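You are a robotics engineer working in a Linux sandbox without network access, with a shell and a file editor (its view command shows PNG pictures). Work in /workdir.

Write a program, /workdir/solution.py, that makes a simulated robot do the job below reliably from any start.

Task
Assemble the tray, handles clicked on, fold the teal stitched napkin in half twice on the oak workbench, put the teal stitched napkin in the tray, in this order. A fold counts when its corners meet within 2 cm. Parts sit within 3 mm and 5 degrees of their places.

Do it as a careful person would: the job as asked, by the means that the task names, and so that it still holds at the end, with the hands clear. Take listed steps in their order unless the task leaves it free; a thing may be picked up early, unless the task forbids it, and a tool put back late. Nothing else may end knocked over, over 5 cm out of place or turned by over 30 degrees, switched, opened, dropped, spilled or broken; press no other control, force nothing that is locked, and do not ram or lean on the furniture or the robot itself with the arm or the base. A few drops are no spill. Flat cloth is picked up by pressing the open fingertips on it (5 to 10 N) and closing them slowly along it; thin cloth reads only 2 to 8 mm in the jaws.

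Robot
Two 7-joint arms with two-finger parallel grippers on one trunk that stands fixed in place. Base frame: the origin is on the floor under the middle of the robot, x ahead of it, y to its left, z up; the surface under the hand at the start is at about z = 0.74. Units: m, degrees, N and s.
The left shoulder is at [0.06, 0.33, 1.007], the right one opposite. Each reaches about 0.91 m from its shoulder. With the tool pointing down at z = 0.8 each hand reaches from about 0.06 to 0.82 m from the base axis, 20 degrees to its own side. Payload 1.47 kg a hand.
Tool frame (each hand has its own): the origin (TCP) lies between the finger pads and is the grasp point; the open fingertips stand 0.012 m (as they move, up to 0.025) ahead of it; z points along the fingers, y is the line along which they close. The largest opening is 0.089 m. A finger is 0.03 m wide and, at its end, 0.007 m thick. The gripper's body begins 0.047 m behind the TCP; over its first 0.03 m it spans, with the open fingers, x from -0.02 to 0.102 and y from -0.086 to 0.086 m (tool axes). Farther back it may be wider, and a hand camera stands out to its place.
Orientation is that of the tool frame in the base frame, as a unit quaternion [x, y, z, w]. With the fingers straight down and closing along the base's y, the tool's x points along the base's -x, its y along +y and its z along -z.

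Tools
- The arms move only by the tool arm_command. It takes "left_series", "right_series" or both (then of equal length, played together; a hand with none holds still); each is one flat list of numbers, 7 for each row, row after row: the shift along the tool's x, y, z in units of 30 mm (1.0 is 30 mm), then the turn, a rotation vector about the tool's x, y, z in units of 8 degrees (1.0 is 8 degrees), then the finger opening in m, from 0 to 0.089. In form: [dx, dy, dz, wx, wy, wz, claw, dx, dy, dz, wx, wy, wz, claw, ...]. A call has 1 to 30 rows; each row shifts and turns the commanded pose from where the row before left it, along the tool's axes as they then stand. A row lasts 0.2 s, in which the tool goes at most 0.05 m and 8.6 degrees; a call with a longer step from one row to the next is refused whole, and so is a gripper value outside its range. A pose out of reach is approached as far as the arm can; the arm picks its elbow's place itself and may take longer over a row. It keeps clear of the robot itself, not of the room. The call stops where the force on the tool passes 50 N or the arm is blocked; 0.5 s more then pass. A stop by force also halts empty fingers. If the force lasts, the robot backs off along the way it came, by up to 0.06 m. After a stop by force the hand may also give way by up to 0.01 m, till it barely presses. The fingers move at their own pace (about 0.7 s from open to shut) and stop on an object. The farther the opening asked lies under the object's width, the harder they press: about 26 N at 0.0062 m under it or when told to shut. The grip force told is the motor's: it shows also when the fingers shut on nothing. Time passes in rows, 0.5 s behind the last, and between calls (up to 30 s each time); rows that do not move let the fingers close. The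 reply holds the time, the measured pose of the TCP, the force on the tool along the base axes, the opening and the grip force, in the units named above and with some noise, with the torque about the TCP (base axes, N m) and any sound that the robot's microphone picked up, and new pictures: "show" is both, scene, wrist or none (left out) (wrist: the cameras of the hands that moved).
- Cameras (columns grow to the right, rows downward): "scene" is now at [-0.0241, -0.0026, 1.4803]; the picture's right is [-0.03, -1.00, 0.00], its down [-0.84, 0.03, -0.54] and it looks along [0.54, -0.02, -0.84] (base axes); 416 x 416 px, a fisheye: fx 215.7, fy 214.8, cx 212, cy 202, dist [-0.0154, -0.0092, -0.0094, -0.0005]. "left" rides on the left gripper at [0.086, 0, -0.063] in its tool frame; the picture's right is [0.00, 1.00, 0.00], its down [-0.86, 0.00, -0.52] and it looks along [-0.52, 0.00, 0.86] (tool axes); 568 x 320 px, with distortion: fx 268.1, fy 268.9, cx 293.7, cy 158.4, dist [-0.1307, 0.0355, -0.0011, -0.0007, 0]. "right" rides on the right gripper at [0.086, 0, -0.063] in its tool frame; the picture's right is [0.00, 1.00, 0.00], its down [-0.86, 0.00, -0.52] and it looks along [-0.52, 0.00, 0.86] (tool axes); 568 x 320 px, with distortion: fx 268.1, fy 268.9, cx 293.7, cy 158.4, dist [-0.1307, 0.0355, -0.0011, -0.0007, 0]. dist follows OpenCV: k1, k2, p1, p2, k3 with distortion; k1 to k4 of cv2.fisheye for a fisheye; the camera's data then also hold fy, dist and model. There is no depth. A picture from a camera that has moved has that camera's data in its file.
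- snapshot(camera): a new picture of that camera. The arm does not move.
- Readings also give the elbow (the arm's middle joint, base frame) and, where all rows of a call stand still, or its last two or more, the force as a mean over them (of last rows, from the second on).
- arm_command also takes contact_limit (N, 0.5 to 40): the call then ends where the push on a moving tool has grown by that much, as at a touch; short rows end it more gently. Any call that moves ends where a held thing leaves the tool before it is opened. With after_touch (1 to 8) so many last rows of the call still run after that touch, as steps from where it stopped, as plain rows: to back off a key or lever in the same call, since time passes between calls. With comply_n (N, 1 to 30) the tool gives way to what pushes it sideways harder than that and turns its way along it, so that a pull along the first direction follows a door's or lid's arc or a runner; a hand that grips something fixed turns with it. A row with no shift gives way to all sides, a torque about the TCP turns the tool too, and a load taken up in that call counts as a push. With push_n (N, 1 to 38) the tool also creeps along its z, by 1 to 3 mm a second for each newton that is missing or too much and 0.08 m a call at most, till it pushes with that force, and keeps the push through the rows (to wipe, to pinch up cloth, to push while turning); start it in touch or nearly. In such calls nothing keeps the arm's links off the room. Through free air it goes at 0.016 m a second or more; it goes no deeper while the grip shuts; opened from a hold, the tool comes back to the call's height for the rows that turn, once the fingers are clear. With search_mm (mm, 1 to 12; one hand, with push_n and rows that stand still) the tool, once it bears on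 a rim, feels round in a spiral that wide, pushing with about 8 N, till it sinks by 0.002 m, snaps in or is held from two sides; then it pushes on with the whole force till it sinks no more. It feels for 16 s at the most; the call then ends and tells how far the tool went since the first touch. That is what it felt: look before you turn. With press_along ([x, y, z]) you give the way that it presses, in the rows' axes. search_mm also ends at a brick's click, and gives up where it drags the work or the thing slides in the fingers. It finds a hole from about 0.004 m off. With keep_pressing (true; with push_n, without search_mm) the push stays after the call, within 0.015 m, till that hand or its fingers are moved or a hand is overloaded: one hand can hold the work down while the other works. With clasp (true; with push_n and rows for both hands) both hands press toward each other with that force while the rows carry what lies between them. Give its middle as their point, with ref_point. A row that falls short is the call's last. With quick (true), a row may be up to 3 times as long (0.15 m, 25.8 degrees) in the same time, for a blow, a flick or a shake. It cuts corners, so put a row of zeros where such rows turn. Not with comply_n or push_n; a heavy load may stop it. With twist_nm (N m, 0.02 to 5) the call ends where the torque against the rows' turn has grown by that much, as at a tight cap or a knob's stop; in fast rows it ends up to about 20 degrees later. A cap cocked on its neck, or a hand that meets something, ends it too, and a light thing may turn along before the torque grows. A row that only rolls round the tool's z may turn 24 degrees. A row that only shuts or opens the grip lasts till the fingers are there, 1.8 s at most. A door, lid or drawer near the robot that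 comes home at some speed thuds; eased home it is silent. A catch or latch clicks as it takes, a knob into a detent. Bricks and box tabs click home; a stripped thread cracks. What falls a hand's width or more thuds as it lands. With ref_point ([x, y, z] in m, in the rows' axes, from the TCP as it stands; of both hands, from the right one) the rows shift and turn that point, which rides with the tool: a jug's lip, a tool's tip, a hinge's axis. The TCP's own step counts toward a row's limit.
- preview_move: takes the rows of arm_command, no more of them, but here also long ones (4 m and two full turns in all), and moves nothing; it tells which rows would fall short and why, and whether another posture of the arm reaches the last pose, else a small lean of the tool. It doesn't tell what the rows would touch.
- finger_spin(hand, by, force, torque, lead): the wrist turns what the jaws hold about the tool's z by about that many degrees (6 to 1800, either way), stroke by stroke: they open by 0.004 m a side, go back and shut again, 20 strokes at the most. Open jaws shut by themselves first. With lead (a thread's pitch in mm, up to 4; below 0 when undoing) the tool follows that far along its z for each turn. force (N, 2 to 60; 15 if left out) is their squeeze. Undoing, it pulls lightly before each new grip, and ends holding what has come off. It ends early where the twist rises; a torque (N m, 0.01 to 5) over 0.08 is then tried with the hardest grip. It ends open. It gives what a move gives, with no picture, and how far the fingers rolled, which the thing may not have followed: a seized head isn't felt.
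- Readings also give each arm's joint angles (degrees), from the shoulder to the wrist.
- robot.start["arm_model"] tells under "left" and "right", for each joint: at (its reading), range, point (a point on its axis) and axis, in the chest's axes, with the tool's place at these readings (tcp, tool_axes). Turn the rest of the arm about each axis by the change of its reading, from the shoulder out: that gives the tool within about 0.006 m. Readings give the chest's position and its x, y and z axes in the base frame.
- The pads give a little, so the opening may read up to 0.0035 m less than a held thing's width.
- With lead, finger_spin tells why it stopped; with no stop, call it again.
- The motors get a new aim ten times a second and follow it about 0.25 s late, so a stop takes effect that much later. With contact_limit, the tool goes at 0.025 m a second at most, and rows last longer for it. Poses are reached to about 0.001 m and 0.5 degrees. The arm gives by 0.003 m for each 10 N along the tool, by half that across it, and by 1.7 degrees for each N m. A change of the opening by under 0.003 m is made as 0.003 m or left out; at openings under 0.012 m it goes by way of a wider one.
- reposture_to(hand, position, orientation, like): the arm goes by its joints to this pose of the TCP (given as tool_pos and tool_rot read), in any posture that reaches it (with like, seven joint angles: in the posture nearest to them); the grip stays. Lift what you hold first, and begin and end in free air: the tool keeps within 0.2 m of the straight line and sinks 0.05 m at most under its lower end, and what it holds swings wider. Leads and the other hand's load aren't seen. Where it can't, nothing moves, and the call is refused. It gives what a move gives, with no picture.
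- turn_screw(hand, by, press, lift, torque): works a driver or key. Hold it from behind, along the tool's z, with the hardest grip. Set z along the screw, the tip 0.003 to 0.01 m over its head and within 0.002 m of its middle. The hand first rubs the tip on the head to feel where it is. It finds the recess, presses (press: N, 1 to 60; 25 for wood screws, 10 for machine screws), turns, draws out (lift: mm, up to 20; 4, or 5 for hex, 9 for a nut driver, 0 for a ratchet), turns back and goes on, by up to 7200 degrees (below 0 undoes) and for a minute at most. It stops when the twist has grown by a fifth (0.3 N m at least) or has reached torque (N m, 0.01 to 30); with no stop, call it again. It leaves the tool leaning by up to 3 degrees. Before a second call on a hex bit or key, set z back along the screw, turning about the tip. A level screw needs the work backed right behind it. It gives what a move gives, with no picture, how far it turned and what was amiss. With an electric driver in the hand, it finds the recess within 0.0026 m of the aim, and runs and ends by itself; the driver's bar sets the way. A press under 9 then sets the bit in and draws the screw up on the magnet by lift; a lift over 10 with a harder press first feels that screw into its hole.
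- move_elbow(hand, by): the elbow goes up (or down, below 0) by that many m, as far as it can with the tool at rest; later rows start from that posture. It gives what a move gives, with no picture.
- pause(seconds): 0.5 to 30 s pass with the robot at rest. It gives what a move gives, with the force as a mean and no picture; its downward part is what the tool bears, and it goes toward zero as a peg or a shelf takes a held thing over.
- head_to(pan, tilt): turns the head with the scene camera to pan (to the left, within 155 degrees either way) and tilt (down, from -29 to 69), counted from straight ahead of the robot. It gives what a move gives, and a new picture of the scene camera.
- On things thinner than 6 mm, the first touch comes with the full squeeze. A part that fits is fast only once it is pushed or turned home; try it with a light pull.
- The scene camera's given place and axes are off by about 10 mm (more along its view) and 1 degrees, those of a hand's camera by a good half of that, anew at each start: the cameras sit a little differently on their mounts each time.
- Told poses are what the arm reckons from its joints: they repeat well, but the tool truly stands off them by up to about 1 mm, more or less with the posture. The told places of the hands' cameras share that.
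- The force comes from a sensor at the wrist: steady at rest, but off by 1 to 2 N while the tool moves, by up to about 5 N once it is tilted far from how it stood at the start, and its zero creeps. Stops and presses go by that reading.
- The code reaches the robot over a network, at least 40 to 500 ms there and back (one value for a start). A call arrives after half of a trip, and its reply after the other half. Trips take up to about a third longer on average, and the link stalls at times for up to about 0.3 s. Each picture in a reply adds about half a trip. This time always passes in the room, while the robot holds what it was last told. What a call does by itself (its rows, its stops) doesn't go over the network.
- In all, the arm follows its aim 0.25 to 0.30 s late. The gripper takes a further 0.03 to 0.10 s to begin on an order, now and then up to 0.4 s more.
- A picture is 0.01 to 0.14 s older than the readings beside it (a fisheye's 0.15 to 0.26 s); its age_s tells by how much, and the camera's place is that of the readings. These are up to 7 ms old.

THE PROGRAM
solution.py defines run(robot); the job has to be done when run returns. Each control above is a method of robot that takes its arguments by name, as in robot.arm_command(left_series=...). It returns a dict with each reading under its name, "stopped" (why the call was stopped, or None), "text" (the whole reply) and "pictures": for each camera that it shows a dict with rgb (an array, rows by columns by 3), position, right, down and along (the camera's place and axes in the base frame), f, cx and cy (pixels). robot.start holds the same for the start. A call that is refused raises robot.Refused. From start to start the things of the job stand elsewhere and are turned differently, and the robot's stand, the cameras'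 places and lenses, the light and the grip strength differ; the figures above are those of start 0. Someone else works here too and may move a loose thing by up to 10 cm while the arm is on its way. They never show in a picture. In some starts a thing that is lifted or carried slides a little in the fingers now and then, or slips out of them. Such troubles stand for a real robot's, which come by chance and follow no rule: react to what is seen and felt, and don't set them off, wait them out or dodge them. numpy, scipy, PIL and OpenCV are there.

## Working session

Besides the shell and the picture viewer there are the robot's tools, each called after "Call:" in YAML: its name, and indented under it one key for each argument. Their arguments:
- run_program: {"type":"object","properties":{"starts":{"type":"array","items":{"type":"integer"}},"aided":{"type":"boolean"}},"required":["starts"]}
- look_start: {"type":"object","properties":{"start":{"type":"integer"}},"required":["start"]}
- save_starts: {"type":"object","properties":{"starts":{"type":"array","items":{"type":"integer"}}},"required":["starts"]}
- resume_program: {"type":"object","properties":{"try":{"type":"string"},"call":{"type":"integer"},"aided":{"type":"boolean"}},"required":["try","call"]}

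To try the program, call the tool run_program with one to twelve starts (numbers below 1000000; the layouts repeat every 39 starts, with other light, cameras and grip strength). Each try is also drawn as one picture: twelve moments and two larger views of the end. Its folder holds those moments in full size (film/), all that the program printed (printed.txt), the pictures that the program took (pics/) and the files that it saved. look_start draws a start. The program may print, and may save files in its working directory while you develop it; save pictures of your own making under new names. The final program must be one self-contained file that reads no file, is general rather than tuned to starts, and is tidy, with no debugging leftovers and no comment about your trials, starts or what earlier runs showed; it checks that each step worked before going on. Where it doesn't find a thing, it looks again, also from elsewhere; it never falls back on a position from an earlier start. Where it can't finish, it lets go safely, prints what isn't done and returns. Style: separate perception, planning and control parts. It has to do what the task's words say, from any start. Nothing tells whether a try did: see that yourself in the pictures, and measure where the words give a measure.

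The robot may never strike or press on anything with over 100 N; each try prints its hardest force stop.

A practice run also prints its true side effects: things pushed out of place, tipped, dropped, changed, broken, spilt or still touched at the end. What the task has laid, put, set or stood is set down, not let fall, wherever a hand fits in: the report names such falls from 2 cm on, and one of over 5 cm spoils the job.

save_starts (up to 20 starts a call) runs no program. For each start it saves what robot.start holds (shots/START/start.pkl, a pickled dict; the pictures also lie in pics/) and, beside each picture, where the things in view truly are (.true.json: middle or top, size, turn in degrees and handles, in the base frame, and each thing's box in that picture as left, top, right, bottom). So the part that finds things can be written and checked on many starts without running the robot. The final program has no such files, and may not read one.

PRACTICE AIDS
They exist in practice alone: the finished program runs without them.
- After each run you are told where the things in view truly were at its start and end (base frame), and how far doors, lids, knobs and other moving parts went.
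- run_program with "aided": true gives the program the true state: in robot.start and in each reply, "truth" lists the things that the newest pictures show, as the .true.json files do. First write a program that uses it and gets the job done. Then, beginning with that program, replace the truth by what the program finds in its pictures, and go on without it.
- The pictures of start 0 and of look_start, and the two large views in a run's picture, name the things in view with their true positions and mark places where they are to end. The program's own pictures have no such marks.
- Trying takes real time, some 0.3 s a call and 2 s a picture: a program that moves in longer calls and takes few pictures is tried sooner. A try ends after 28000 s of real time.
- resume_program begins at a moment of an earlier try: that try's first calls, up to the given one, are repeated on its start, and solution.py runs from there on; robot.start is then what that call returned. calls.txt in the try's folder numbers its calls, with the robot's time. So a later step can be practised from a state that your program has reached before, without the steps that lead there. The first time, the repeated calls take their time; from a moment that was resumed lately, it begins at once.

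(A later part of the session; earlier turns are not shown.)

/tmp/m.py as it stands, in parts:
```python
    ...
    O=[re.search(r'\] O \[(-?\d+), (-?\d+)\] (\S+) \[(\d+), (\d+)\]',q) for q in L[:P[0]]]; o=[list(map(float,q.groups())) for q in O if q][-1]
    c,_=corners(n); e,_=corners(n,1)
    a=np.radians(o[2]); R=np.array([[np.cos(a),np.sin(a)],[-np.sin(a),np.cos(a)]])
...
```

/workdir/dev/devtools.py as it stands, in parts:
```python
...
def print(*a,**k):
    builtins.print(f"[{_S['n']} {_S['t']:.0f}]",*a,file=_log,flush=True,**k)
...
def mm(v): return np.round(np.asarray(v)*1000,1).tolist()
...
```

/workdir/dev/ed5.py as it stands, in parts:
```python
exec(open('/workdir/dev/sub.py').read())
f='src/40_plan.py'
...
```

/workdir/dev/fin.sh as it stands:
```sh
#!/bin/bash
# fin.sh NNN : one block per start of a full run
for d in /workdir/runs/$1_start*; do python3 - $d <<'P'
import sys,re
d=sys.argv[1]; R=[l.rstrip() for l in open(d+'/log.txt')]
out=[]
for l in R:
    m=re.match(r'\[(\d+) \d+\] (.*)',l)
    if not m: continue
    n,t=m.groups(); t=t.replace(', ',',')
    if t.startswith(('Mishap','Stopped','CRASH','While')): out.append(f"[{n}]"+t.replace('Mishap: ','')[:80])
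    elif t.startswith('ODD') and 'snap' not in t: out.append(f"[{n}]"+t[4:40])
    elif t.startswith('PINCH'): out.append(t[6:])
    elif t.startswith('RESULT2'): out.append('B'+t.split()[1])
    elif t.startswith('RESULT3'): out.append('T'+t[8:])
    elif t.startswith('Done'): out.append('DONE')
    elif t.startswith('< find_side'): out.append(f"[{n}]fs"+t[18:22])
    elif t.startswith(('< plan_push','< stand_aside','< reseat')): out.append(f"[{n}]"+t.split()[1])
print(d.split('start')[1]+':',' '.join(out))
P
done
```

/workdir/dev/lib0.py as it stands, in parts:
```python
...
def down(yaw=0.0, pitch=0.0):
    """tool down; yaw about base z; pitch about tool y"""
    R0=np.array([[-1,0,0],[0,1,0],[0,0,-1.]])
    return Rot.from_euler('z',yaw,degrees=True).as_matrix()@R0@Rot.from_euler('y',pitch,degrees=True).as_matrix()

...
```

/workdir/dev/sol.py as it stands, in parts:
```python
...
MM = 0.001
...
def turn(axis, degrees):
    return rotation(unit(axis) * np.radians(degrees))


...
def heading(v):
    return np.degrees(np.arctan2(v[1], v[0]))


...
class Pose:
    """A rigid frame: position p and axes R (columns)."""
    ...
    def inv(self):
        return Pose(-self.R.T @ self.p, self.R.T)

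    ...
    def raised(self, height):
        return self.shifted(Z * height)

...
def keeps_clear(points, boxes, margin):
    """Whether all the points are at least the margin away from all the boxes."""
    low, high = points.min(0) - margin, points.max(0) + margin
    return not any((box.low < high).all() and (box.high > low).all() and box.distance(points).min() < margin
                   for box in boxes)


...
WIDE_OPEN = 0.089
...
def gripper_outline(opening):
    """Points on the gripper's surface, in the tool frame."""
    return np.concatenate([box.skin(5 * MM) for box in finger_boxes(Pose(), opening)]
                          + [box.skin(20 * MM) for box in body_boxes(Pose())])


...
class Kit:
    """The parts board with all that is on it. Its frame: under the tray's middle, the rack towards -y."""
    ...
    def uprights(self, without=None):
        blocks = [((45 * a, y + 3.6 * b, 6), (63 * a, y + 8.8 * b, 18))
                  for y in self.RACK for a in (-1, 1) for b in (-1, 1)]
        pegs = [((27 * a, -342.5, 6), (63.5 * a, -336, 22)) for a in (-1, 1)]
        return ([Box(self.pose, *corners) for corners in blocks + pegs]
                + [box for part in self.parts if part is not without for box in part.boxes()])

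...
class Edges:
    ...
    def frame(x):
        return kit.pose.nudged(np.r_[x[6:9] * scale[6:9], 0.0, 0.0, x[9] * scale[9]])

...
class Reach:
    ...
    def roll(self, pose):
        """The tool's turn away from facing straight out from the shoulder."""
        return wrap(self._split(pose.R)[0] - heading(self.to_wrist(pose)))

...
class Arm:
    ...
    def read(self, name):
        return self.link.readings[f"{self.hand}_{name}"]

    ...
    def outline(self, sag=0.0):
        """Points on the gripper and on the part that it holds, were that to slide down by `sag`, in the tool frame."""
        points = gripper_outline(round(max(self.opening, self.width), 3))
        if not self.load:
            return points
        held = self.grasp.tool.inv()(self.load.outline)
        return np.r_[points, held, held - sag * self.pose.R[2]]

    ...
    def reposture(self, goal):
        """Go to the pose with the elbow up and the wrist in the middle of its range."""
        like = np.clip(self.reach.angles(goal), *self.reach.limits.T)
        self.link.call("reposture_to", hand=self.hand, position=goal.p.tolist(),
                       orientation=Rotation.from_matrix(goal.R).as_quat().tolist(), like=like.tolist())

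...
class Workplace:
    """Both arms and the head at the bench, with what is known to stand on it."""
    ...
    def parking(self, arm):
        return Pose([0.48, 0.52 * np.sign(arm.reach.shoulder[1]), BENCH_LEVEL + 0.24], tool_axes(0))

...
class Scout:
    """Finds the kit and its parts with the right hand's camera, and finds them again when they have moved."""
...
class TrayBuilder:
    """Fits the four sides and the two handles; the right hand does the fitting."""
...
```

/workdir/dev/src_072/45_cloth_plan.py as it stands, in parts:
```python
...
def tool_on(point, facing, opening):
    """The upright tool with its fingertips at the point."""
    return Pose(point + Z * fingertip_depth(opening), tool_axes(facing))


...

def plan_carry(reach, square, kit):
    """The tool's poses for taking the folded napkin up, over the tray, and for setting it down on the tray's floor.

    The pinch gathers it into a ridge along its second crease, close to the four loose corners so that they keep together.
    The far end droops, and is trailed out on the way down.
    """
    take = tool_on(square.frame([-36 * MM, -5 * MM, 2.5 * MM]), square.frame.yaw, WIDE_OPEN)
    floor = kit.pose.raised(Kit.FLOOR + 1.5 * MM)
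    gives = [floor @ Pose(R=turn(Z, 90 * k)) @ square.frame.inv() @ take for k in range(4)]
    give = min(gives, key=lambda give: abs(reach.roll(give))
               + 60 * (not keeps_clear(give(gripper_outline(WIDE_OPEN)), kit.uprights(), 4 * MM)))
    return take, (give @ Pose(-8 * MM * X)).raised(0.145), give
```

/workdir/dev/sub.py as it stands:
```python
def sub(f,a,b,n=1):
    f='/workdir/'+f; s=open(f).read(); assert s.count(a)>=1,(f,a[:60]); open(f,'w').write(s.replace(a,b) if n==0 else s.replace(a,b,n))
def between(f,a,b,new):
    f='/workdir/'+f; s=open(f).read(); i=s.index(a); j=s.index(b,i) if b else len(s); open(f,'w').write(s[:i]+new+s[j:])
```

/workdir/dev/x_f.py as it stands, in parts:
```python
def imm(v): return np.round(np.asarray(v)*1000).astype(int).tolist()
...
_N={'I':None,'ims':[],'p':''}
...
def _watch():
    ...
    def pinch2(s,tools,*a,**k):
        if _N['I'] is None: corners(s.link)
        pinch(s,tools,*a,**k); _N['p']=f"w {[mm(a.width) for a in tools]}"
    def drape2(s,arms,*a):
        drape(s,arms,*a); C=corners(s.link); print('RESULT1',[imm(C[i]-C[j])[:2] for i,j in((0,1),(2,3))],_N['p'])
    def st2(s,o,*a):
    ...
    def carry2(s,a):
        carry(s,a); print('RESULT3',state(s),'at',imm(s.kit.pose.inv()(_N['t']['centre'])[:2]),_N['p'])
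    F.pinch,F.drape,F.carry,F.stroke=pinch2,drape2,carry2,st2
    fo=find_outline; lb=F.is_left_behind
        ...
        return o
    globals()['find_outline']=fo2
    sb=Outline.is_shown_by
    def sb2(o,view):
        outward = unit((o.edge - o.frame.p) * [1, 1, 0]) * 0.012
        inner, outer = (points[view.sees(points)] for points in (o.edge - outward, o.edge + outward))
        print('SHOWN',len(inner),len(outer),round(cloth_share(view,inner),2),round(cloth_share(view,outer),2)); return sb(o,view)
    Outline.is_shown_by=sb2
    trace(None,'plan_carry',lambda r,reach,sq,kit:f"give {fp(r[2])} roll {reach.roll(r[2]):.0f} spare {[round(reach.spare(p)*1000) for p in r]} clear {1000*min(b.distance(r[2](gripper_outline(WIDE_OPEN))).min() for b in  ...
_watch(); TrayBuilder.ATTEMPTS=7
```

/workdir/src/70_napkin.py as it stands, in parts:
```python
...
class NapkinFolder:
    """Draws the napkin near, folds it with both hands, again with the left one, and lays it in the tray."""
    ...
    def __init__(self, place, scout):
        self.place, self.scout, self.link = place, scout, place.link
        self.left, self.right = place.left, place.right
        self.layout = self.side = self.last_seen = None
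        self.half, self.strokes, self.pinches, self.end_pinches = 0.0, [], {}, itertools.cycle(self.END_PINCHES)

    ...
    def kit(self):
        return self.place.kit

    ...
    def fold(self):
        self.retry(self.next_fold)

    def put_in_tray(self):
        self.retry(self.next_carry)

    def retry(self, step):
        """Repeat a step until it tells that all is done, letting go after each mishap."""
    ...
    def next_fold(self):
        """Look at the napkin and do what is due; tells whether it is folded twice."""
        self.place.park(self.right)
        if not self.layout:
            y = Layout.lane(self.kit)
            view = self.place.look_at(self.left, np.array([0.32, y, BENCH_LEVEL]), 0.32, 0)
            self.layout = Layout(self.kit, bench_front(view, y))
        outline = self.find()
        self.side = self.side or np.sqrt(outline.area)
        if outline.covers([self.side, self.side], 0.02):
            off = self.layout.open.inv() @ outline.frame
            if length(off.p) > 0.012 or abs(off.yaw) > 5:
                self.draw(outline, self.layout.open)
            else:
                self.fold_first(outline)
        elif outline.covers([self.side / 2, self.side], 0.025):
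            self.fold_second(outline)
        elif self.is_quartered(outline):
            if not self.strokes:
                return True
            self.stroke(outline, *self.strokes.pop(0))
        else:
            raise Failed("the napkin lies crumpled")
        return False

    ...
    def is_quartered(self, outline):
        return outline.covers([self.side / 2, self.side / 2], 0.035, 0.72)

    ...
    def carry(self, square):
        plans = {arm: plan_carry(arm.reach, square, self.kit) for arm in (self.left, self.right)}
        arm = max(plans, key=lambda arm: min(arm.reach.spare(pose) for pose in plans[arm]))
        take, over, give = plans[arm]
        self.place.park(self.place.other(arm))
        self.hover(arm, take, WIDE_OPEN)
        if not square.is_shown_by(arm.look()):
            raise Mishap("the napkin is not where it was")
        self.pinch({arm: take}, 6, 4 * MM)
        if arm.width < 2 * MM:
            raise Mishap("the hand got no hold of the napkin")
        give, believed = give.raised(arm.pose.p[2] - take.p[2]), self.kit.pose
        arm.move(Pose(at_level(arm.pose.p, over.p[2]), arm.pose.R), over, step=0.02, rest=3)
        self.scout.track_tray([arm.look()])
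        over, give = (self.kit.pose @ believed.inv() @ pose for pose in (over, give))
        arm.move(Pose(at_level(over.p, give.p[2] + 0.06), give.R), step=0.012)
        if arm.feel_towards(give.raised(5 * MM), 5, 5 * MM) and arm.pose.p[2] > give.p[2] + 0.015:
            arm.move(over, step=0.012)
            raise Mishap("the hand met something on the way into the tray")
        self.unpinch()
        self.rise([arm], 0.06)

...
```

```bash
cd /workdir && sed -i 's/    c,_=corners(n); e,_=corners(n,1)/    if not corners(n,1): continue\n    c,_=corners(n); e,_=corners(n,1)/' /tmp/m.py && python3 /tmp/m.py
```

```text
068 1033 W137 pin[-23,-5] margins[-1,12,-4,6] x[-32,-40,-35,-39] w6.9 B17 T18 dy[3,7,-2,0]
070 1033 W126 pin[-33,-14] margins[-1,3,-3,0] x[-22,-13,-24,-23] w8.5 B13 T12 dy[-3,0,-3,2]
065 1030 W137 pin[-7,-3] margins[2,14,1,7] x[-47,-50,-48,-52] w7.0 B13 T17 dy[7,6,0,-6]
070 1030 W131 pin[-33,-13] margins[3,-2,6,-3] x[-20,-24,-22,-25] w7.7 B10 T17 dy[10,6,-2,0]
070 1027 W129 pin[-33,-14] margins[3,6,-5,-9] x[-18,-18,-26,-25] w5.0 B17 T16 dy[0,2,0,-1]
070 1004 W131 pin[-32,-11] margins[4,10,-1,-1] x[-22,-21,-26,-23] w7.1 B12 T10 dy[-2,1,0,-1]
070 1003 W132 pin[-32,-8] margins[5,11,-1,1] x[-26,-24,-31,-26] w7.3 B15 T14 dy[-4,0,0,0]
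070 1021 W128 pin[-33,-14] margins[5,2,-1,-7] x[-26,-21,-29,-24] w6.7 B13 T9 dy[3,0,3,-3]
070 1008 W131 pin[-32,-10] margins[5,9,0,1] x[-20,-25,-25,-26] w7.2 B9 T24 dy[2,0,13,0]
070 1001 W130 pin[-33,-9] margins[6,0,2,-2] x[-22,-27,-30,-27] w8.4 B11 T16 dy[-3,0,-1,1]
068 1030 W136 pin[-33,-5] margins[6,18,1,3] x[-20,-20,-26,-23] w6.7 B18 T18 dy[7,12,0,-1]
070 1007 W132 pin[-32,-7] margins[6,11,0,5] x[-24,-27,-30,-25] w8.0 B11 T12 dy[-2,0,-1,1]
066 1021 W136 pin[-7,-5] margins[6,15,1,0] x[-44,-49,-49,-52] w7.6 B16 T19 dy[-1,0,0,3]
070 1012 W132 pin[-32,-7] margins[6,13,2,4] x[-22,-21,-26,-22] w7.7 B12 T11 dy[-3,0,0,0]
066 1030 W135 pin[-7,-6] margins[7,13,1,5] x[-46,-49,-51,-51] w4.5 B12 T13 dy[5,0,1,-3]
068 1021 W135 pin[-42,-4] margins[7,18,3,7] x[-6,-10,-10,-16] w4.3 B15 T14 dy[2,10,0,-1]
068 1009 W134 pin[-43,-6] margins[7,14,3,4] x[-9,-9,-12,-16] w7.6 B13 T12 dy[4,5,0,-2]
066 1033 W133 pin[-7,-5] margins[7,5,8,5] x[-50,-50,-57,-55] w6.4 B7 T9 dy[-1,0,0,1]
066 1007 W133 pin[-7,-5] margins[7,12,2,4] x[-48,-55,-54,-54] w7.6 B10 T12 dy[-1,-1,0,0]
066 1004 W132 pin[-7,-5] margins[7,14,3,6] x[-45,-47,-50,-48] w7.1 B12 T10 dy[-3,0,-1,0]
064 1030 W137 pin[-6,-2] margins[8,11,3,3] x[-50,-55,-53,-58] w4.8 B12 T14 dy[2,4,0,-7]
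064 1021 W132 pin[-7,-3] margins[8,7,10,14] x[-57,-56,-56,-37] w7.2 B21 T23 dy[4,0,-5,9]
068 1007 W133 pin[-22,-5] margins[8,13,2,4] x[-34,-39,-41,-37] w8.0 B11 T9 dy[5,6,0,0]
065 1007 W132 pin[-7,-5] margins[8,13,2,4] x[-49,-53,-57,-54] w6.4 B11 T11 dy[9,9,0,-2]
068 1008 W133 pin[-42,-5] margins[8,4,12,0] x[-11,-16,-17,-18] w7.2 B13 T15 dy[2,0,5,-4]
065 1001 W131 pin[-6,-5] margins[9,14,4,8] x[-51,-52,-56,-49] w5.9 B11 T15 dy[7,7,0,-4]
068 1001 W132 pin[-32,-5] margins[9,14,3,5] x[-20,-21,-27,-24] w6.6 B13 T12 dy[7,4,0,-1]
066 1013 W134 pin[-7,-5] margins[9,4,8,0] x[-45,-49,-57,-62] w5.2 B19 T19 dy[1,1,0,0]
064 1027 W133 pin[-7,-3] margins[10,7,14,7] x[-46,-50,-50,-51] w4.3 B7 T13 dy[1,0,4,-3]
068 1013 W132 pin[-23,-6] margins[10,5,12,5] x[-30,-35,-35,-35] w7.2 B9 T11 dy[6,0,3,-2]
068 1004 W130 pin[-32,-4] margins[10,5,12,2] x[-21,-25,-22,-24] w7.7 B10 T12 dy[6,0,3,-5]
065 1002 W132 pin[-7,-3] margins[11,5,14,6] x[-47,-51,-51,-53] w4.8 B9 T11 dy[2,0,4,-2]
070 1013 W127 pin[-33,-10] margins[11,5,3,-2] x[-24,-28,-28,-24] w8.0 B14 T55 dy[61,3,0,0]
065 1005 W132 pin[-7,-2] margins[11,5,14,7] x[-45,-50,-50,-51] w5.2 B9 T13 dy[4,0,4,-3]
065 1006 W131 pin[-8,-3] margins[11,8,12,5] x[-47,-50,-51,-52] w7.2 B9 T16 dy[5,0,2,-6]
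064 1000 W133 pin[-6,-2] margins[11,13,4,5] x[-46,-54,-54,-53] w4.1 B11 T14 dy[5,5,0,-7]
064 1015 W131 pin[-7,-3] margins[12,17,5,8] x[-51,-49,-57,-51] w8.5 B14 T17 dy[7,8,0,-8]
065 1010 W130 pin[-7,-3] margins[12,6,13,7] x[-49,-51,-53,-54] w4.0 B8 T13 dy[5,0,2,-1]
064 1012 W132 pin[-7,-3] margins[12,16,5,9] x[-44,-49,-51,-50] w4.5 B11 T15 dy[10,3,0,-5]
065 1014 W131 pin[-7,-2] margins[12,17,8,9] x[-45,-48,-49,-50] w4.4 B9 T11 dy[3,3,0,-7]
064 1018 W133 pin[-7,-2] margins[12,17,6,8] x[-43,-46,-50,-51] w4.0 B12 T15 dy[6,7,0,-8]
069 1004 W132 pin[-32,1] margins[12,15,7,7] x[-26,-26,-30,-24] w7.1 B9 T10 dy[-1,0,0,-1]
065 1004 W132 pin[-6,-2] margins[13,19,5,10] x[-48,-46,-54,-50] w8.3 B16 T27 dy[11,13,0,-3]
064 1033 W133 pin[-7,-2] margins[13,16,5,5] x[-45,-50,-52,-52] w6.4 B12 T18 dy[9,9,0,-4]
065 1008 W130 pin[-7,-3] margins[14,17,10,6] x[-45,-48,-50,-49] w7.2 B11 T27 dy[3,5,0,-12]
065 1011 W129 pin[-7,-1] margins[14,14,7,6] x[-50,-51,-55,-49] w4.7 B11 T14 dy[7,3,0,-4]
070 1009 W132 pin[-32,-7] margins[14,5,11,-11] x[-23,-27,-26,-31] w6.7 B27 T24 dy[12,-1,0,0]
064 1024 W129 pin[-7,-3] margins[15,11,13,6] x[-46,-49,-51,-49] w8.0 B12 T19 dy[2,0,1,-13]
066 1008 W129 pin[-7,-5] margins[15,10,9,0] x[-47,-52,-55,-56] w7.6 B18 T24 dy[29,0,0,0]
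064 1003 W125 pin[-7,-2] margins[16,5,7,15] x[-53,-57,-48,-55] w4.1 B11 T20 dy[16,-2,0,10]
064 1009 W127 pin[-7,-2] margins[16,17,8,4] x[-47,-46,-54,-50] w8.4 B13 T23 dy[5,7,0,-6]
065 1013 W128 pin[-7,-2] margins[17,13,10,4] x[-47,-52,-56,-53] w7.6 B16 T29 dy[10,3,0,-19]
069 1027 W129 pin[-33,-1] margins[18,17,11,4] x[-19,-23,-25,-24] w4.3 B16 T33 dy[33,0,0,-1]
069 1030 W128 pin[-33,0] margins[19,18,12,7] x[-19,-22,-26,-26] w9.0 B15 T103 dy[100,0,10,-11]
069 1003 W128 pin[-32,-1] margins[19,16,12,4] x[-21,-22,-27,-23] w8.1 B16 T101 dy[105,3,-1,0]
069 1012 W129 pin[-33,0] margins[20,16,13,6] x[-24,-27,-25,-28] w6.7 B16 T16 dy[9,0,0,2]
069 1033 W127 pin[-33,1] margins[20,16,16,7] x[-18,-22,-24,-24] w7.6 B16 T87 dy[91,0,1,-1]
069 1007 W130 pin[-32,2] margins[21,13,15,5] x[-28,-31,-35,-30] w5.5 B17 T35 dy[41,0,1,-1]
069 1001 W129 pin[-33,6] margins[21,22,15,15] x[-25,-24,-31,-25] w4.9 B10 T18 dy[15,-1,1,0]
069 1021 W130 pin[-33,1] margins[22,16,15,6] x[-20,-22,-27,-24] w4.3 B17 T27 dy[33,0,-1,2]
069 1013 W129 pin[-33,6] margins[26,22,18,11] x[-23,-29,-30,-31] w6.8 B18 T39 dy[43,2,0,-3]
069 1009 W131 pin[-32,5] margins[26,17,22,7] x[-23,-27,-25,-29] w6.7 B21 T102 dy[108,0,5,-3]
069 1008 W129 pin[-33,6] margins[28,22,21,12] x[-20,-25,-24,-25] w7.6 B17 T27 dy[33,1,0,-1]
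```

```bash
cd /workdir && cat > /tmp/m2.py <<'E'
import glob,re,json,ast,sys
import numpy as np
rows=[]
for d in sorted(glob.glob('/workdir/runs/06[456789]_start*')+glob.glob('/workdir/runs/07[012]_start*')):
    L=open(d+'/log.txt').read().split('\n'); M=[json.loads(l) for l in open(d+'/meta.jsonl')]
    def corners(n):
        for m in M[:n][::-1]:
            ts=[t for t in (m['truth'] or []) if 'teal' in t['name']]
            if ts: return np.array(ts[0]['own_corners'])*1000
    r2=[i for i,l in enumerate(L) if 'RESULT2' in l]
    if not r2: continue
    c0=None
    for m in M:
        ts=[t for t in (m['truth'] or []) if 'teal' in t['name']]
        if ts:
            C=np.array(ts[0]['own_corners'])
            if min(np.linalg.norm(C[i]-C[j]) for i in range(4) for j in range(i))>0.2: c0=C
    o=np.argsort(-c0[:,0]); fl,fr=sorted(o[:2],key=lambda i:-c0[i,1]); nl,nr=sorted(o[2:],key=lambda i:-c0[i,1])
    O=[(k,int(q[1:].split()[0]),*map(float,m.groups())) for k,q in enumerate(L) for m in [re.search(r'\] O \[(-?\d+), (-?\d+)\] (\S+) \[(\d+), (\d+)\]',q)] if m]
    last=[k for k,l in enumerate(L[:r2[0]]) if 'PINCH' in l][-1]
    b=[o for o in O if o[0]>last][0]; f=[o for o in O if o[0]>r2[0]]
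    if not f: continue
    f=f[0]; c=corners(f[1]); a=np.radians(f[4]); R=np.array([[np.cos(a),np.sin(a)],[-np.sin(a),np.cos(a)]])
    rel=(c[[fr,nr,nl,fl],:2]-f[2:4])@R.T
    rows.append([b[6],f[6],*(f[6]/2-rel[:,1]),*rel[:,0],f[5]])
A=np.array(rows); print(len(A))
for name,X in (('before',A[:,:1]),('final',A[:,1:2]),('both',A[:,:2])):
    X1=np.c_[X-128,np.ones(len(A))]; k=np.linalg.lstsq(X1,A[:,2],rcond=None)[0]; r=A[:,2]-X1@k; print(name,k.round(2),r.std().round(2),np.sort(r).round()[[0,1,2,3,-4,-3,-2,-1]])
r=A[:,2]-A[:,1]/2; print('centre',r.mean(),r.std(),np.sort(r).round()[[0,1,2,3,-4,-3,-2,-1]])
print((A[:,2:6]-A[:,2:3]).mean(0),(A[:,2:6]-A[:,2:3]).std(0)); print(A[:,6:10].mean(0),A[:,6:10].std(0),A[:,10].mean(),A[:,10].std())
E
python3 /tmp/m2.py
```

```text
91
before [  0.89 126.31] 2.08 [-8. -7. -6. -4.  3.  3.  4.  4.]
final [ -0.42 126.37] 2.6 [-8. -6. -4. -4.  6.  6.  7.  8.]
both [  0.81  -0.13 126.6 ] 2.05 [-8. -7. -6. -4.  3.  4.  4.  4.]
centre 59.55506755393721 3.7152436814177983 [45. 48. 53. 55. 66. 66. 67. 67.]
[ 0.         -5.09194772  1.76011828 -6.77701651] [0.         2.15730858 5.33136873 5.67197544]
[-54.40473943 -58.7919284  -57.24211895 -58.54244794] [2.80283428 3.05030048 3.42960148 2.77962738] 130.78021978021977 1.6759592811689117
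```

```bash
cd /workdir && python3 - <<'E'
exec(open('dev/sub.py').read())
f='src/70_napkin.py'
sub(f,"self.layout = self.side = self.last_seen = None","self.layout = self.side = self.lowest = self.last_seen = None")
sub(f,"""        elif self.is_quartered(outline):
            if not self.strokes:""","""        elif self.is_quartered(outline):
            self.lowest = self.lowest or outline.size[1]  # until it is stroked out, the lowest layer is the widest
            if not self.strokes:""")
sub(f,"plan_carry(arm.reach, square, self.kit)","plan_carry(arm.reach, square, self.lowest, self.kit)")
f='src/45_cloth_plan.py'
between(f,"def plan_carry(",None,'''def plan_carry(reach, square, lowest, kit):
    """The tool's poses for taking the folded napkin up, over the tray, and for setting it down on the tray's floor.

    The pinch gathers it into a ridge along its second crease, close to the four loose corners so that they keep together.
    One finger bears on the very edge of the lowest layer, `lowest` from the crease; farther in, it would not take it along.
    The far end droops, and is trailed out on the way down.
    """
    aside = np.clip(square.size[1] / 2 - lowest + 8.5 * MM + WIDE_OPEN / 2, -0.014, 0.014)
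    take = tool_on(square.frame([-36 * MM, aside, 2.5 * MM]), square.frame.yaw, WIDE_OPEN)
    hold = tool_on(np.array([-36 * MM, np.clip(aside, -5 * MM, 5 * MM), 4 * MM]), 0, WIDE_OPEN)
    gives = [kit.pose @ Pose(Z * Kit.FLOOR, turn(Z, 90 * k)) @ hold for k in range(4)]
    give = min(gives, key=lambda give: abs(reach.roll(give))
               + 60 * (not keeps_clear(give(gripper_outline(WIDE_OPEN)), kit.uprights(), 4 * MM)))
    return take, (give @ Pose(-8 * MM * X)).raised(0.145), give
''')
sub('dev/x_f.py',"lambda r,reach,sq,kit:f\"give","lambda r,reach,sq,low,kit:f\"aside {mm(sq.frame.inv()(r[0].p)[1])} give")
sub('dev/x_f.py',"""        if _N['I'] is None: corners(s.link)
""","""        if _N['I'] is None: corners(s.link)
        if a[0]==6:
            t=next(iter(tools.values())); _N['m']=imm(-Pose(t.p,turn(Z,heading(t.R[:,0]))).inv()(corners(s.link))[:,1]-0.0445)
""")
sub('dev/x_f.py',"""[:2]),_N['p'])
    F.pinch""","""[:2]),_N['p'],'m',_N['m'])
    F.pinch""")
E
cat > dev/x_n.py <<'E'
def experiment(robot):
    place=Workplace(robot); scout=Scout(place); tray,N=TrayBuilder(place,scout),NapkinFolder(place,scout)
    for arm in (place.left,place.right): arm.reposture(place.parking(arm))
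    tray.retry(scout.find_kit); tray.retry(scout.calibrate_left)
    try: N.fold(); N.put_in_tray(); print('Done')
    except Failed as e: print('Stopped',e)
E
dev/build.sh dev dev/x_f.py dev/x_n.py
```

```text
(no output)
```

Call:
run_program:
  starts: [2005,2006,1030,1033,1008,1013,1009,1029,1026,1021,1004,1003]
  aided: true

```text
start 2005: the program ran to its end; ended at 236 s after 126 calls; force stops 0; side effects: none; picture: runs/076_start2005/film.png
truly, at the start (base frame, m): notched tray side middle [0.688, -0.27, 0.767], turned 0.0 degrees; plain tray side middle [0.688, -0.316, 0.763], turned 0.0 degrees; notched tray side middle [0.688, -0.362, 0.767], turned 0.0 degrees; plain tray side middle [0.688, -0.408, 0.763], turned 0.0 degrees; brass handle middle [0.762, -0.495, 0.75], turned -5.0 degrees; brass handle middle [0.583, -0.503, 0.75], turned -127.0 degrees; teal stitched napkin middle [0.745, 0.173, 0.741], its own corners [[0.827, 0.014, 0.741], [0.903, 0.246, 0.742], [0.669, 0.325, 0.741], [0.593, 0.093, 0.743]], 100% lying open; oak workbench top [0.698, -0.44, 0.74], turned -90.0 degrees; tray top [0.688, -0.125, 0.754], turned -90.0 degrees; tray parts board middle [0.688, -0.26, 0.751], turned -90.0 degrees; napkin tray middle [0.688, -0.125, 0.75], turned -90.0 degrees
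truly, at the end (base frame, m): notched tray side middle [0.688, -0.27, 0.767], turned 0.0 degrees; plain tray side middle [0.688, -0.316, 0.763], turned 0.0 degrees; notched tray side middle [0.688, -0.362, 0.767], turned 0.0 degrees; plain tray side middle [0.688, -0.408, 0.763], turned 0.0 degrees; brass handle middle [0.583, -0.503, 0.75], turned -127.0 degrees; teal stitched napkin middle [0.685, -0.122, 0.761], its own corners [[0.629, -0.173, 0.756], [0.628, -0.169, 0.758], [0.627, -0.177, 0.759], [0.623, -0.166, 0.756]], 26% lying open; oak workbench top [0.698, -0.44, 0.74], turned -90.0 degrees; tray top [0.688, -0.125, 0.754], turned -90.0 degrees; napkin tray middle [0.688, -0.125, 0.75], turned -90.0 degrees; tray parts board middle [0.688, -0.26, 0.751], turned -90.0 degrees

start 2006: the program ran to its end; ended at 224 s after 122 calls; force stops 0; side effects: none; picture: runs/076_start2006/film.png
truly, at the start (base frame, m): notched tray side middle [0.638, -0.12, 0.767], turned 0.0 degrees; plain tray side middle [0.638, -0.166, 0.763], turned 0.0 degrees; notched tray side middle [0.638, -0.212, 0.767], turned 0.0 degrees; plain tray side middle [0.638, -0.258, 0.763], turned 0.0 degrees; brass handle middle [0.724, -0.347, 0.75], turned -95.0 degrees; brass handle middle [0.549, -0.373, 0.748], turned -100.0 degrees; teal stitched napkin middle [0.645, 0.323, 0.741], its own corners [[0.758, 0.183, 0.741], [0.786, 0.426, 0.742], [0.54, 0.457, 0.741], [0.513, 0.214, 0.743]], 100% lying open; oak workbench top [0.648, -0.29, 0.74], turned -90.0 degrees; tray top [0.638, 0.025, 0.754], turned -90.0 degrees; tray parts board middle [0.638, -0.11, 0.751], turned -90.0 degrees; napkin tray middle [0.638, 0.025, 0.75], turned -90.0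 degrees
truly, at the end (base frame, m): notched tray side middle [0.638, -0.12, 0.767], turned 0.0 degrees; plain tray side middle [0.638, -0.166, 0.763], turned 0.0 degrees; notched tray side middle [0.638, -0.212, 0.767], turned 0.0 degrees; plain tray side middle [0.638, -0.258, 0.763], turned 0.0 degrees; brass handle middle [0.724, -0.347, 0.75], turned -95.0 degrees; brass handle middle [0.549, -0.373, 0.748], turned -100.0 degrees; teal stitched napkin middle [0.636, 0.03, 0.76], its own corners [[0.571, -0.017, 0.757], [0.575, -0.016, 0.76], [0.576, -0.024, 0.761], [0.57, -0.011, 0.757]], 26% lying open; oak workbench top [0.648, -0.29, 0.74], turned -90.0 degrees; tray top [0.638, 0.025, 0.754], turned -90.0 degrees; napkin tray middle [0.638, 0.025, 0.75], turned -90.0 degrees; tray parts board middle [0.638, -0.11, 0.751], turned -90.0 degrees

start 1030: the program ran to its end; ended at 278 s after 124 calls; force stops 0; side effects: none; picture: runs/076_start1030/film.png
truly, at the start (base frame, m): notched tray side middle [0.688, -0.27, 0.767], turned 0.0 degrees; plain tray side middle [0.688, -0.316, 0.763], turned 0.0 degrees; notched tray side middle [0.688, -0.362, 0.767], turned 0.0 degrees; plain tray side middle [0.688, -0.408, 0.763], turned 0.0 degrees; brass handle middle [0.762, -0.494, 0.75], turned -5.0 degrees; brass handle middle [0.584, -0.502, 0.75], turned -127.0 degrees; teal stitched napkin middle [0.745, 0.173, 0.741], its own corners [[0.827, 0.014, 0.741], [0.903, 0.246, 0.742], [0.669, 0.325, 0.741], [0.593, 0.093, 0.743]], 100% lying open; oak workbench top [0.698, -0.44, 0.74], turned -90.0 degrees; tray top [0.688, -0.125, 0.754], turned -90.0 degrees; napkin tray middle [0.688, -0.125, 0.75], turned -90.0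 degrees
truly, at the end (base frame, m): notched tray side middle [0.688, -0.27, 0.767], turned 0.0 degrees; plain tray side middle [0.688, -0.316, 0.763], turned 0.0 degrees; notched tray side middle [0.688, -0.362, 0.767], turned 0.0 degrees; plain tray side middle [0.688, -0.408, 0.763], turned 0.0 degrees; brass handle middle [0.584, -0.502, 0.75], turned -127.0 degrees; teal stitched napkin middle [0.687, -0.122, 0.759], its own corners [[0.635, -0.18, 0.755], [0.623, -0.173, 0.76], [0.625, -0.181, 0.758], [0.63, -0.174, 0.756]], 26% lying open; oak workbench top [0.698, -0.44, 0.74], turned -90.0 degrees; tray top [0.688, -0.125, 0.754], turned -90.0 degrees; napkin tray middle [0.688, -0.125, 0.75], turned -90.0 degrees; tray parts board middle [0.688, -0.26, 0.751], turned -90.0 degrees

start 1033: the program ran to its end; ended at 348 s after 144 calls; force stops 0; side effects: none; picture: runs/076_start1033/film.png
truly, at the start (base frame, m): notched tray side middle [0.588, -0.17, 0.767], turned 0.0 degrees; plain tray side middle [0.588, -0.216, 0.763], turned 0.0 degrees; notched tray side middle [0.588, -0.262, 0.767], turned 0.0 degrees; plain tray side middle [0.588, -0.308, 0.763], turned 0.0 degrees; brass handle middle [0.742, -0.368, 0.744], turned -120.0 degrees; brass handle middle [0.47, -0.368, 0.749], turned -149.0 degrees; teal stitched napkin middle [0.633, 0.275, 0.741], its own corners [[0.797, 0.204, 0.741], [0.709, 0.431, 0.742], [0.478, 0.345, 0.741], [0.566, 0.117, 0.743]], 100% lying open; oak workbench top [0.598, -0.34, 0.74], turned -90.0 degrees; tray top [0.588, -0.025, 0.754], turned -90.0 degrees; napkin tray middle [0.588, -0.025, 0.75], turned -90.0 degrees; tray parts board middle [0.588, -0.16, 0.751],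 turned -90.0 degrees
truly, at the end (base frame, m): notched tray side middle [0.588, -0.17, 0.767], turned 0.0 degrees; plain tray side middle [0.588, -0.216, 0.763], turned 0.0 degrees; notched tray side middle [0.588, -0.262, 0.767], turned 0.0 degrees; plain tray side middle [0.588, -0.308, 0.763], turned 0.0 degrees; brass handle middle [0.47, -0.368, 0.749], turned -149.0 degrees; teal stitched napkin middle [0.591, -0.023, 0.759], its own corners [[0.535, -0.079, 0.756], [0.53, -0.076, 0.763], [0.532, -0.083, 0.758], [0.531, -0.072, 0.757]], 26% lying open; oak workbench top [0.598, -0.34, 0.74], turned -90.0 degrees; tray top [0.588, -0.025, 0.754], turned -90.0 degrees; napkin tray middle [0.588, -0.025, 0.75], turned -90.0 degrees; tray parts board middle [0.588, -0.16, 0.751], turned -90.0 degrees

start 1008: the program ran to its end; ended at 286 s after 125 calls; force stops 0; side effects: none; picture: runs/076_start1008/film.png
truly, at the start (base frame, m): notched tray side middle [0.638, -0.17, 0.767], turned 0.0 degrees; plain tray side middle [0.638, -0.216, 0.763], turned 0.0 degrees; notched tray side middle [0.638, -0.262, 0.767], turned 0.0 degrees; plain tray side middle [0.638, -0.308, 0.763], turned 0.0 degrees; brass handle middle [0.688, -0.238, 0.764], turned -4.0 degrees; brass handle middle [0.567, -0.393, 0.75], turned -41.0 degrees; teal stitched napkin middle [0.648, 0.294, 0.741], its own corners [[0.814, 0.228, 0.741], [0.718, 0.453, 0.742], [0.49, 0.358, 0.741], [0.587, 0.134, 0.743]], 100% lying open; oak workbench top [0.648, -0.34, 0.74], turned -90.0 degrees; tray top [0.638, -0.025, 0.754], turned -90.0 degrees; tray parts board middle [0.638, -0.16, 0.751], turned -90.0 degrees; napkin tray middle [0.638, -0.025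, 0.75], turned -90.0 degrees
truly, at the end (base frame, m): notched tray side middle [0.638, -0.17, 0.767], turned 0.0 degrees; plain tray side middle [0.638, -0.216, 0.763], turned 0.0 degrees; notched tray side middle [0.638, -0.262, 0.767], turned 0.0 degrees; plain tray side middle [0.638, -0.308, 0.763], turned 0.0 degrees; brass handle middle [0.688, -0.238, 0.764], turned -4.0 degrees; brass handle middle [0.567, -0.393, 0.75], turned -41.0 degrees; teal stitched napkin middle [0.638, -0.021, 0.759], its own corners [[0.581, -0.083, 0.756], [0.581, -0.07, 0.759], [0.58, -0.078, 0.76], [0.576, -0.076, 0.759]], 26% lying open; oak workbench top [0.648, -0.34, 0.74], turned -90.0 degrees; tray top [0.638, -0.025, 0.754], turned -90.0 degrees; napkin tray middle [0.638, -0.025, 0.75], turned -90.0 degrees; tray parts board middle [0.638, -0.16, 0.751], turned -90.0 degrees

start 1013: the program ran to its end; ended at 290 s after 128 calls; force stops 0; side effects: none; picture: runs/076_start1013/film.png
truly, at the start (base frame, m): notched tray side middle [0.588, -0.22, 0.767], turned 0.0 degrees; plain tray side middle [0.588, -0.266, 0.763], turned 0.0 degrees; notched tray side middle [0.588, -0.312, 0.767], turned 0.0 degrees; plain tray side middle [0.588, -0.358, 0.763], turned 0.0 degrees; brass handle middle [0.684, -0.529, 0.744], turned 111.0 degrees; brass handle middle [0.485, -0.404, 0.75], turned 67.0 degrees; teal stitched napkin middle [0.637, 0.259, 0.741], its own corners [[0.779, 0.15, 0.741], [0.749, 0.393, 0.742], [0.503, 0.364, 0.741], [0.534, 0.122, 0.743]], 100% lying open; oak workbench top [0.598, -0.39, 0.74], turned -90.0 degrees; tray top [0.588, -0.075, 0.754], turned -90.0 degrees; napkin tray middle [0.588, -0.075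, 0.75], turned -90.0 degrees
truly, at the end (base frame, m): notched tray side middle [0.588, -0.22, 0.767], turned 0.0 degrees; plain tray side middle [0.588, -0.266, 0.763], turned 0.0 degrees; notched tray side middle [0.588, -0.312, 0.767], turned 0.0 degrees; plain tray side middle [0.588, -0.358, 0.763], turned 0.0 degrees; brass handle middle [0.485, -0.404, 0.75], turned 67.0 degrees; teal stitched napkin middle [0.58, -0.066, 0.764], its own corners [[0.527, -0.095, 0.755], [0.521, -0.089, 0.758], [0.518, -0.089, 0.757], [0.522, -0.088, 0.755]], 21% lying open; oak workbench top [0.598, -0.39, 0.74], turned -90.0 degrees; tray top [0.588, -0.075, 0.754], turned -90.0 degrees; napkin tray middle [0.588, -0.075, 0.75], turned -90.0 degrees; tray parts board middle [0.588, -0.21, 0.751], turned -90.0 degrees; reel stand leaflet middle [0.857, 0.73, 1.133], turned -90.0 degrees

start 1009: the program ran to its end; ended at 248 s after 128 calls; force stops 0; side effects: none; picture: runs/076_start1009/film.png
truly, at the start (base frame, m): notched tray side middle [0.588, -0.17, 0.767], turned 0.0 degrees; plain tray side middle [0.588, -0.216, 0.763], turned 0.0 degrees; notched tray side middle [0.588, -0.262, 0.767], turned 0.0 degrees; plain tray side middle [0.588, -0.308, 0.763], turned 0.0 degrees; brass handle middle [0.648, -0.483, 0.744], turned 136.0 degrees; brass handle middle [0.53, -0.418, 0.748], turned 174.0 degrees; teal stitched napkin middle [0.615, 0.316, 0.741], its own corners [[0.74, 0.188, 0.741], [0.745, 0.432, 0.742], [0.498, 0.439, 0.741], [0.493, 0.195, 0.743]], 100% lying open; oak workbench top [0.598, -0.34, 0.74], turned -90.0 degrees; tray top [0.588, -0.025, 0.754], turned -90.0 degrees; tray parts board middle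 [0.588, -0.16, 0.751], turned -90.0 degrees; napkin tray middle [0.588, -0.025, 0.75], turned -90.0 degrees
truly, at the end (base frame, m): notched tray side middle [0.588, -0.17, 0.767], turned 0.0 degrees; plain tray side middle [0.588, -0.216, 0.763], turned 0.0 degrees; notched tray side middle [0.588, -0.262, 0.767], turned 0.0 degrees; plain tray side middle [0.588, -0.308, 0.763], turned 0.0 degrees; brass handle middle [0.53, -0.418, 0.748], turned 174.0 degrees; teal stitched napkin middle [0.586, -0.018, 0.763], its own corners [[0.533, -0.058, 0.755], [0.526, -0.049, 0.758], [0.529, -0.059, 0.756], [0.528, -0.051, 0.756]], 24% lying open; oak workbench top [0.598, -0.34, 0.74], turned -90.0 degrees; tray top [0.588, -0.025, 0.754], turned -90.0 degrees; napkin tray middle [0.588, -0.025, 0.75], turned -90.0 degrees; tray parts board middle [0.588, -0.16, 0.751], turned -90.0 degrees

start 1029: the program ran to its end; ended at 257 s after 126 calls; force stops 0; side effects: none; picture: runs/076_start1029/film.png
truly, at the start (base frame, m): notched tray side middle [0.688, -0.22, 0.767], turned 0.0 degrees; plain tray side middle [0.688, -0.266, 0.763], turned 0.0 degrees; notched tray side middle [0.688, -0.312, 0.767], turned 0.0 degrees; plain tray side middle [0.688, -0.358, 0.763], turned 0.0 degrees; brass handle middle [0.775, -0.421, 0.75], turned 64.0 degrees; brass handle middle [0.573, -0.417, 0.749], turned 170.0 degrees; teal stitched napkin middle [0.639, 0.217, 0.741], its own corners [[0.785, 0.112, 0.741], [0.746, 0.353, 0.742], [0.502, 0.317, 0.741], [0.54, 0.076, 0.743]], 100% lying open; oak workbench top [0.698, -0.39, 0.74], turned -90.0 degrees; tray top [0.688, -0.075, 0.754], turned -90.0 degrees; napkin tray middle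 [0.688, -0.075, 0.75], turned -90.0 degrees
truly, at the end (base frame, m): notched tray side middle [0.688, -0.22, 0.767], turned 0.0 degrees; plain tray side middle [0.688, -0.266, 0.763], turned 0.0 degrees; notched tray side middle [0.688, -0.312, 0.767], turned 0.0 degrees; plain tray side middle [0.688, -0.358, 0.763], turned 0.0 degrees; brass handle middle [0.775, -0.421, 0.75], turned 64.0 degrees; brass handle middle [0.573, -0.417, 0.749], turned 170.0 degrees; teal stitched napkin middle [0.689, -0.067, 0.76], its own corners [[0.631, -0.115, 0.755], [0.63, -0.114, 0.758], [0.63, -0.121, 0.758], [0.626, -0.109, 0.756]], 26% lying open; oak workbench top [0.698, -0.39, 0.74], turned -90.0 degrees; tray top [0.688, -0.075, 0.754], turned -90.0 degrees; napkin tray middle [0.688, -0.075, 0.75], turned -90.0 degrees; tray parts board middle [0.688, -0.21, 0.751], turned -90.0 degrees

start 1026: the program ran to its end; ended at 275 s after 126 calls; force stops 0; side effects: none; picture: runs/076_start1026/film.png
truly, at the start (base frame, m): notched tray side middle [0.688, -0.27, 0.767], turned 0.0 degrees; plain tray side middle [0.688, -0.316, 0.763], turned 0.0 degrees; notched tray side middle [0.688, -0.362, 0.767], turned 0.0 degrees; plain tray side middle [0.688, -0.408, 0.763], turned 0.0 degrees; brass handle middle [0.745, -0.5, 0.75], turned -105.0 degrees; brass handle middle [0.567, -0.49, 0.748], turned 24.0 degrees; teal stitched napkin middle [0.642, 0.208, 0.741], its own corners [[0.715, 0.045, 0.741], [0.803, 0.273, 0.742], [0.574, 0.364, 0.741], [0.486, 0.137, 0.743]], 100% lying open; oak workbench top [0.698, -0.44, 0.74], turned -90.0 degrees; tray top [0.688, -0.125, 0.754], turned -90.0 degrees
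truly, at the end (base frame, m): notched tray side middle [0.688, -0.27, 0.767], turned 0.0 degrees; plain tray side middle [0.688, -0.316, 0.763], turned 0.0 degrees; notched tray side middle [0.688, -0.362, 0.767], turned 0.0 degrees; plain tray side middle [0.688, -0.408, 0.763], turned 0.0 degrees; brass handle middle [0.567, -0.49, 0.748], turned 24.0 degrees; teal stitched napkin middle [0.689, -0.125, 0.76], its own corners [[0.634, -0.181, 0.758], [0.631, -0.176, 0.762], [0.63, -0.184, 0.762], [0.626, -0.174, 0.758]], 27% lying open; oak workbench top [0.698, -0.44, 0.74], turned -90.0 degrees; tray top [0.688, -0.125, 0.754], turned -90.0 degrees; napkin tray middle [0.688, -0.125, 0.75], turned -90.0 degrees; tray parts board middle [0.688, -0.26, 0.751], turned -90.0 degrees

start 1021: the program ran to its end; ended at 258 s after 124 calls; force stops 0; side effects: none; picture: runs/076_start1021/film.png
truly, at the start (base frame, m): notched tray side middle [0.588, -0.22, 0.767], turned 0.0 degrees; plain tray side middle [0.588, -0.266, 0.763], turned 0.0 degrees; notched tray side middle [0.588, -0.312, 0.767], turned 0.0 degrees; plain tray side middle [0.588, -0.358, 0.763], turned 0.0 degrees; brass handle middle [0.609, -0.177, 0.757], turned -108.0 degrees; brass handle middle [0.479, -0.405, 0.75], turned -11.0 degrees; teal stitched napkin middle [0.559, 0.209, 0.741], its own corners [[0.667, 0.066, 0.741], [0.703, 0.308, 0.742], [0.459, 0.346, 0.741], [0.424, 0.104, 0.743]], 100% lying open; oak workbench top [0.598, -0.39, 0.74], turned -90.0 degrees; tray top [0.588, -0.075, 0.754], turned -90.0 degrees; napkin tray middle [0.588, -0.075, 0.75], turned -90.0 degrees
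truly, at the end (base frame, m): notched tray side middle [0.588, -0.22, 0.767], turned 0.0 degrees; plain tray side middle [0.588, -0.266, 0.763], turned 0.0 degrees; notched tray side middle [0.588, -0.312, 0.767], turned 0.0 degrees; plain tray side middle [0.588, -0.358, 0.763], turned 0.0 degrees; brass handle middle [0.609, -0.177, 0.757], turned -108.0 degrees; brass handle middle [0.479, -0.405, 0.75], turned -11.0 degrees; teal stitched napkin middle [0.587, -0.066, 0.762], its own corners [[0.527, -0.1, 0.755], [0.526, -0.102, 0.759], [0.53, -0.115, 0.756], [0.521, -0.099, 0.756]], 24% lying open; oak workbench top [0.598, -0.39, 0.74], turned -90.0 degrees; tray top [0.588, -0.075, 0.754], turned -90.0 degrees; napkin tray middle [0.588, -0.075, 0.75], turned -90.0 degrees; tray parts board middle [0.588, -0.21, 0.751], turned -90.0 degrees; reel stand leaflet middle [0.856, 0.73, 1.133], turned -90.0 degrees

start 1004: the program ran to its end; ended at 268 s after 126 calls; force stops 0; side effects: none; picture: runs/076_start1004/film.png
truly, at the start (base frame, m): notched tray side middle [0.688, -0.22, 0.767], turned 0.0 degrees; plain tray side middle [0.688, -0.266, 0.763], turned 0.0 degrees; notched tray side middle [0.688, -0.312, 0.767], turned 0.0 degrees; plain tray side middle [0.688, -0.358, 0.763], turned 0.0 degrees; brass handle middle [0.711, -0.244, 0.75], turned -4.0 degrees; brass handle middle [0.662, -0.448, 0.75], turned -177.0 degrees; teal stitched napkin middle [0.642, 0.268, 0.741], its own corners [[0.789, 0.165, 0.741], [0.748, 0.406, 0.742], [0.504, 0.367, 0.741], [0.545, 0.126, 0.743]], 100% lying open; oak workbench top [0.698, -0.39, 0.74], turned -90.0 degrees; tray top [0.688, -0.075, 0.754], turned -90.0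 degrees
truly, at the end (base frame, m): notched tray side middle [0.688, -0.22, 0.767], turned 0.0 degrees; plain tray side middle [0.688, -0.266, 0.763], turned 0.0 degrees; notched tray side middle [0.688, -0.312, 0.767], turned 0.0 degrees; plain tray side middle [0.688, -0.358, 0.763], turned 0.0 degrees; brass handle middle [0.711, -0.244, 0.75], turned -4.0 degrees; brass handle middle [0.662, -0.448, 0.75], turned -177.0 degrees; teal stitched napkin middle [0.69, -0.071, 0.759], its own corners [[0.633, -0.127, 0.755], [0.632, -0.125, 0.763], [0.632, -0.132, 0.759], [0.628, -0.12, 0.758]], 28% lying open; oak workbench top [0.698, -0.39, 0.74], turned -90.0 degrees; tray top [0.688, -0.075, 0.754], turned -90.0 degrees; napkin tray middle [0.688, -0.075, 0.75], turned -90.0 degrees; tray parts board middle [0.688, -0.21, 0.751], turned -90.0 degrees

start 1003: the program ran to its end; ended at 221 s after 122 calls; force stops 0; side effects: none; picture: runs/076_start1003/film.png
truly, at the start (base frame, m): notched tray side middle [0.688, -0.22, 0.767], turned 0.0 degrees; plain tray side middle [0.688, -0.266, 0.763], turned 0.0 degrees; notched tray side middle [0.688, -0.312, 0.767], turned 0.0 degrees; plain tray side middle [0.688, -0.358, 0.763], turned 0.0 degrees; brass handle middle [0.774, -0.397, 0.75], turned 38.0 degrees; brass handle middle [0.612, -0.443, 0.75], turned -71.0 degrees; teal stitched napkin middle [0.705, 0.242, 0.741], its own corners [[0.85, 0.137, 0.741], [0.813, 0.378, 0.742], [0.568, 0.343, 0.741], [0.606, 0.101, 0.743]], 100% lying open; oak workbench top [0.698, -0.39, 0.74], turned -90.0 degrees; tray top [0.688, -0.075, 0.754], turned -90.0 degrees; tray parts board middle [0.688, -0.21, 0.751], turned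 -90.0 degrees; napkin tray middle [0.688, -0.075, 0.75], turned -90.0 degrees
truly, at the end (base frame, m): notched tray side middle [0.688, -0.22, 0.767], turned 0.0 degrees; plain tray side middle [0.688, -0.266, 0.763], turned 0.0 degrees; notched tray side middle [0.688, -0.312, 0.767], turned 0.0 degrees; plain tray side middle [0.688, -0.358, 0.763], turned 0.0 degrees; brass handle middle [0.774, -0.397, 0.75], turned 38.0 degrees; brass handle middle [0.612, -0.443, 0.75], turned -71.0 degrees; teal stitched napkin middle [0.689, -0.069, 0.76], its own corners [[0.627, -0.115, 0.755], [0.631, -0.112, 0.759], [0.629, -0.12, 0.758], [0.622, -0.109, 0.756]], 27% lying open; oak workbench top [0.698, -0.39, 0.74], turned -90.0 degrees; tray top [0.688, -0.075, 0.754], turned -90.0 degrees; napkin tray middle [0.688, -0.075, 0.75], turned -90.0 degrees; tray parts board middle [0.688, -0.21, 0.751], turned -90.0 degrees
```

```bash
cd /workdir; dev/fin.sh 076
```

```text
1003: w2.7 2.4/0.05 B14 T13 [[6,0,3],[4,-8,2],[2,-3,-1],[-3,3,0]] z36 at [-1,6] w [5.1] m [-1,11,6,0] DONE
1004: w4.4 2.4/0.08 B15 T13 [[1,-2,7],[1,-9,3],[2,-4,-1],[-3,4,2]] z31 at [3,3] w [5.3] m [6,16,7,2] DONE
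1008: w4.7 2.5/0.00 B15 T13 [[2,9,1],[1,2,2],[2,-4,-2],[-3,4,1]] z31 at [0,4] w [8.0] m [-2,7,12,7] DONE
1009: w3.6 3.2/0.04 B12 T12 [[-4,5,2],[-1,-4,0],[3,-4,-1],[-2,4,0]] z44 at [-2,8] w [6.7] m [-2,6,7,2] DONE
1013: w4.8 2.4/0.00 B8 T11 [[-3,3,3],[-6,3,2],[3,-4,0],[-2,4,0]] z50 at [-7,9] w [6.8] m [2,4,6,3] DONE
1021: w3.2 3.2/0.00 B14 T18 [[2,-2,3],[6,-16,0],[3,-1,-1],[-3,1,0]] z46 at [0,8] w [7.6] m [-4,9,8,0] DONE
1026: w4.4 2.4/0.04 B12 T11 [[1,2,4],[0,-7,4],[4,-4,0],[-4,4,0]] z31 at [0,0] w [6.8] m [4,12,7,1] DONE
1029: w4.4 2.4/0.00 B12 T13 [[1,-2,2],[1,-9,2],[2,-3,-1],[-3,3,0]] z35 at [2,7] w [8.0] m [4,10,6,-1] DONE
1030: w3.8 3.5/0.01 B12 T15 [[-10,4,4],[-8,-4,2],[2,-3,-1],[-3,3,0]] z32 at [-1,2] w [7.0] m [2,11,8,6] DONE
1033: w6.4 w6.0 w6.4 w6.4 6.4/0.60 [69]a layer of the napkin stayed behind. w6.4 w2.8 2.3/0.00 B10 T11 [[-3,-1,7],[-1,-8,2],[2,-4,0],[-2,4,1]] z30 at [2,2] w [7.1] m [4,13,6,3] DONE
2005: w3.6 3.2/0.09 B9 T12 [[2,0,2],[1,-8,3],[3,-4,0],[-3,3,0]] z39 at [-3,2] w [7.6] m [3,8,6,1] DONE
2006: w4.6 2.4/0.07 B12 T15 [[4,-2,3],[5,-10,4],[0,-3,0],[-1,3,0]] z33 at [0,4] w [4.6] m [-2,9,7,3] DONE
```

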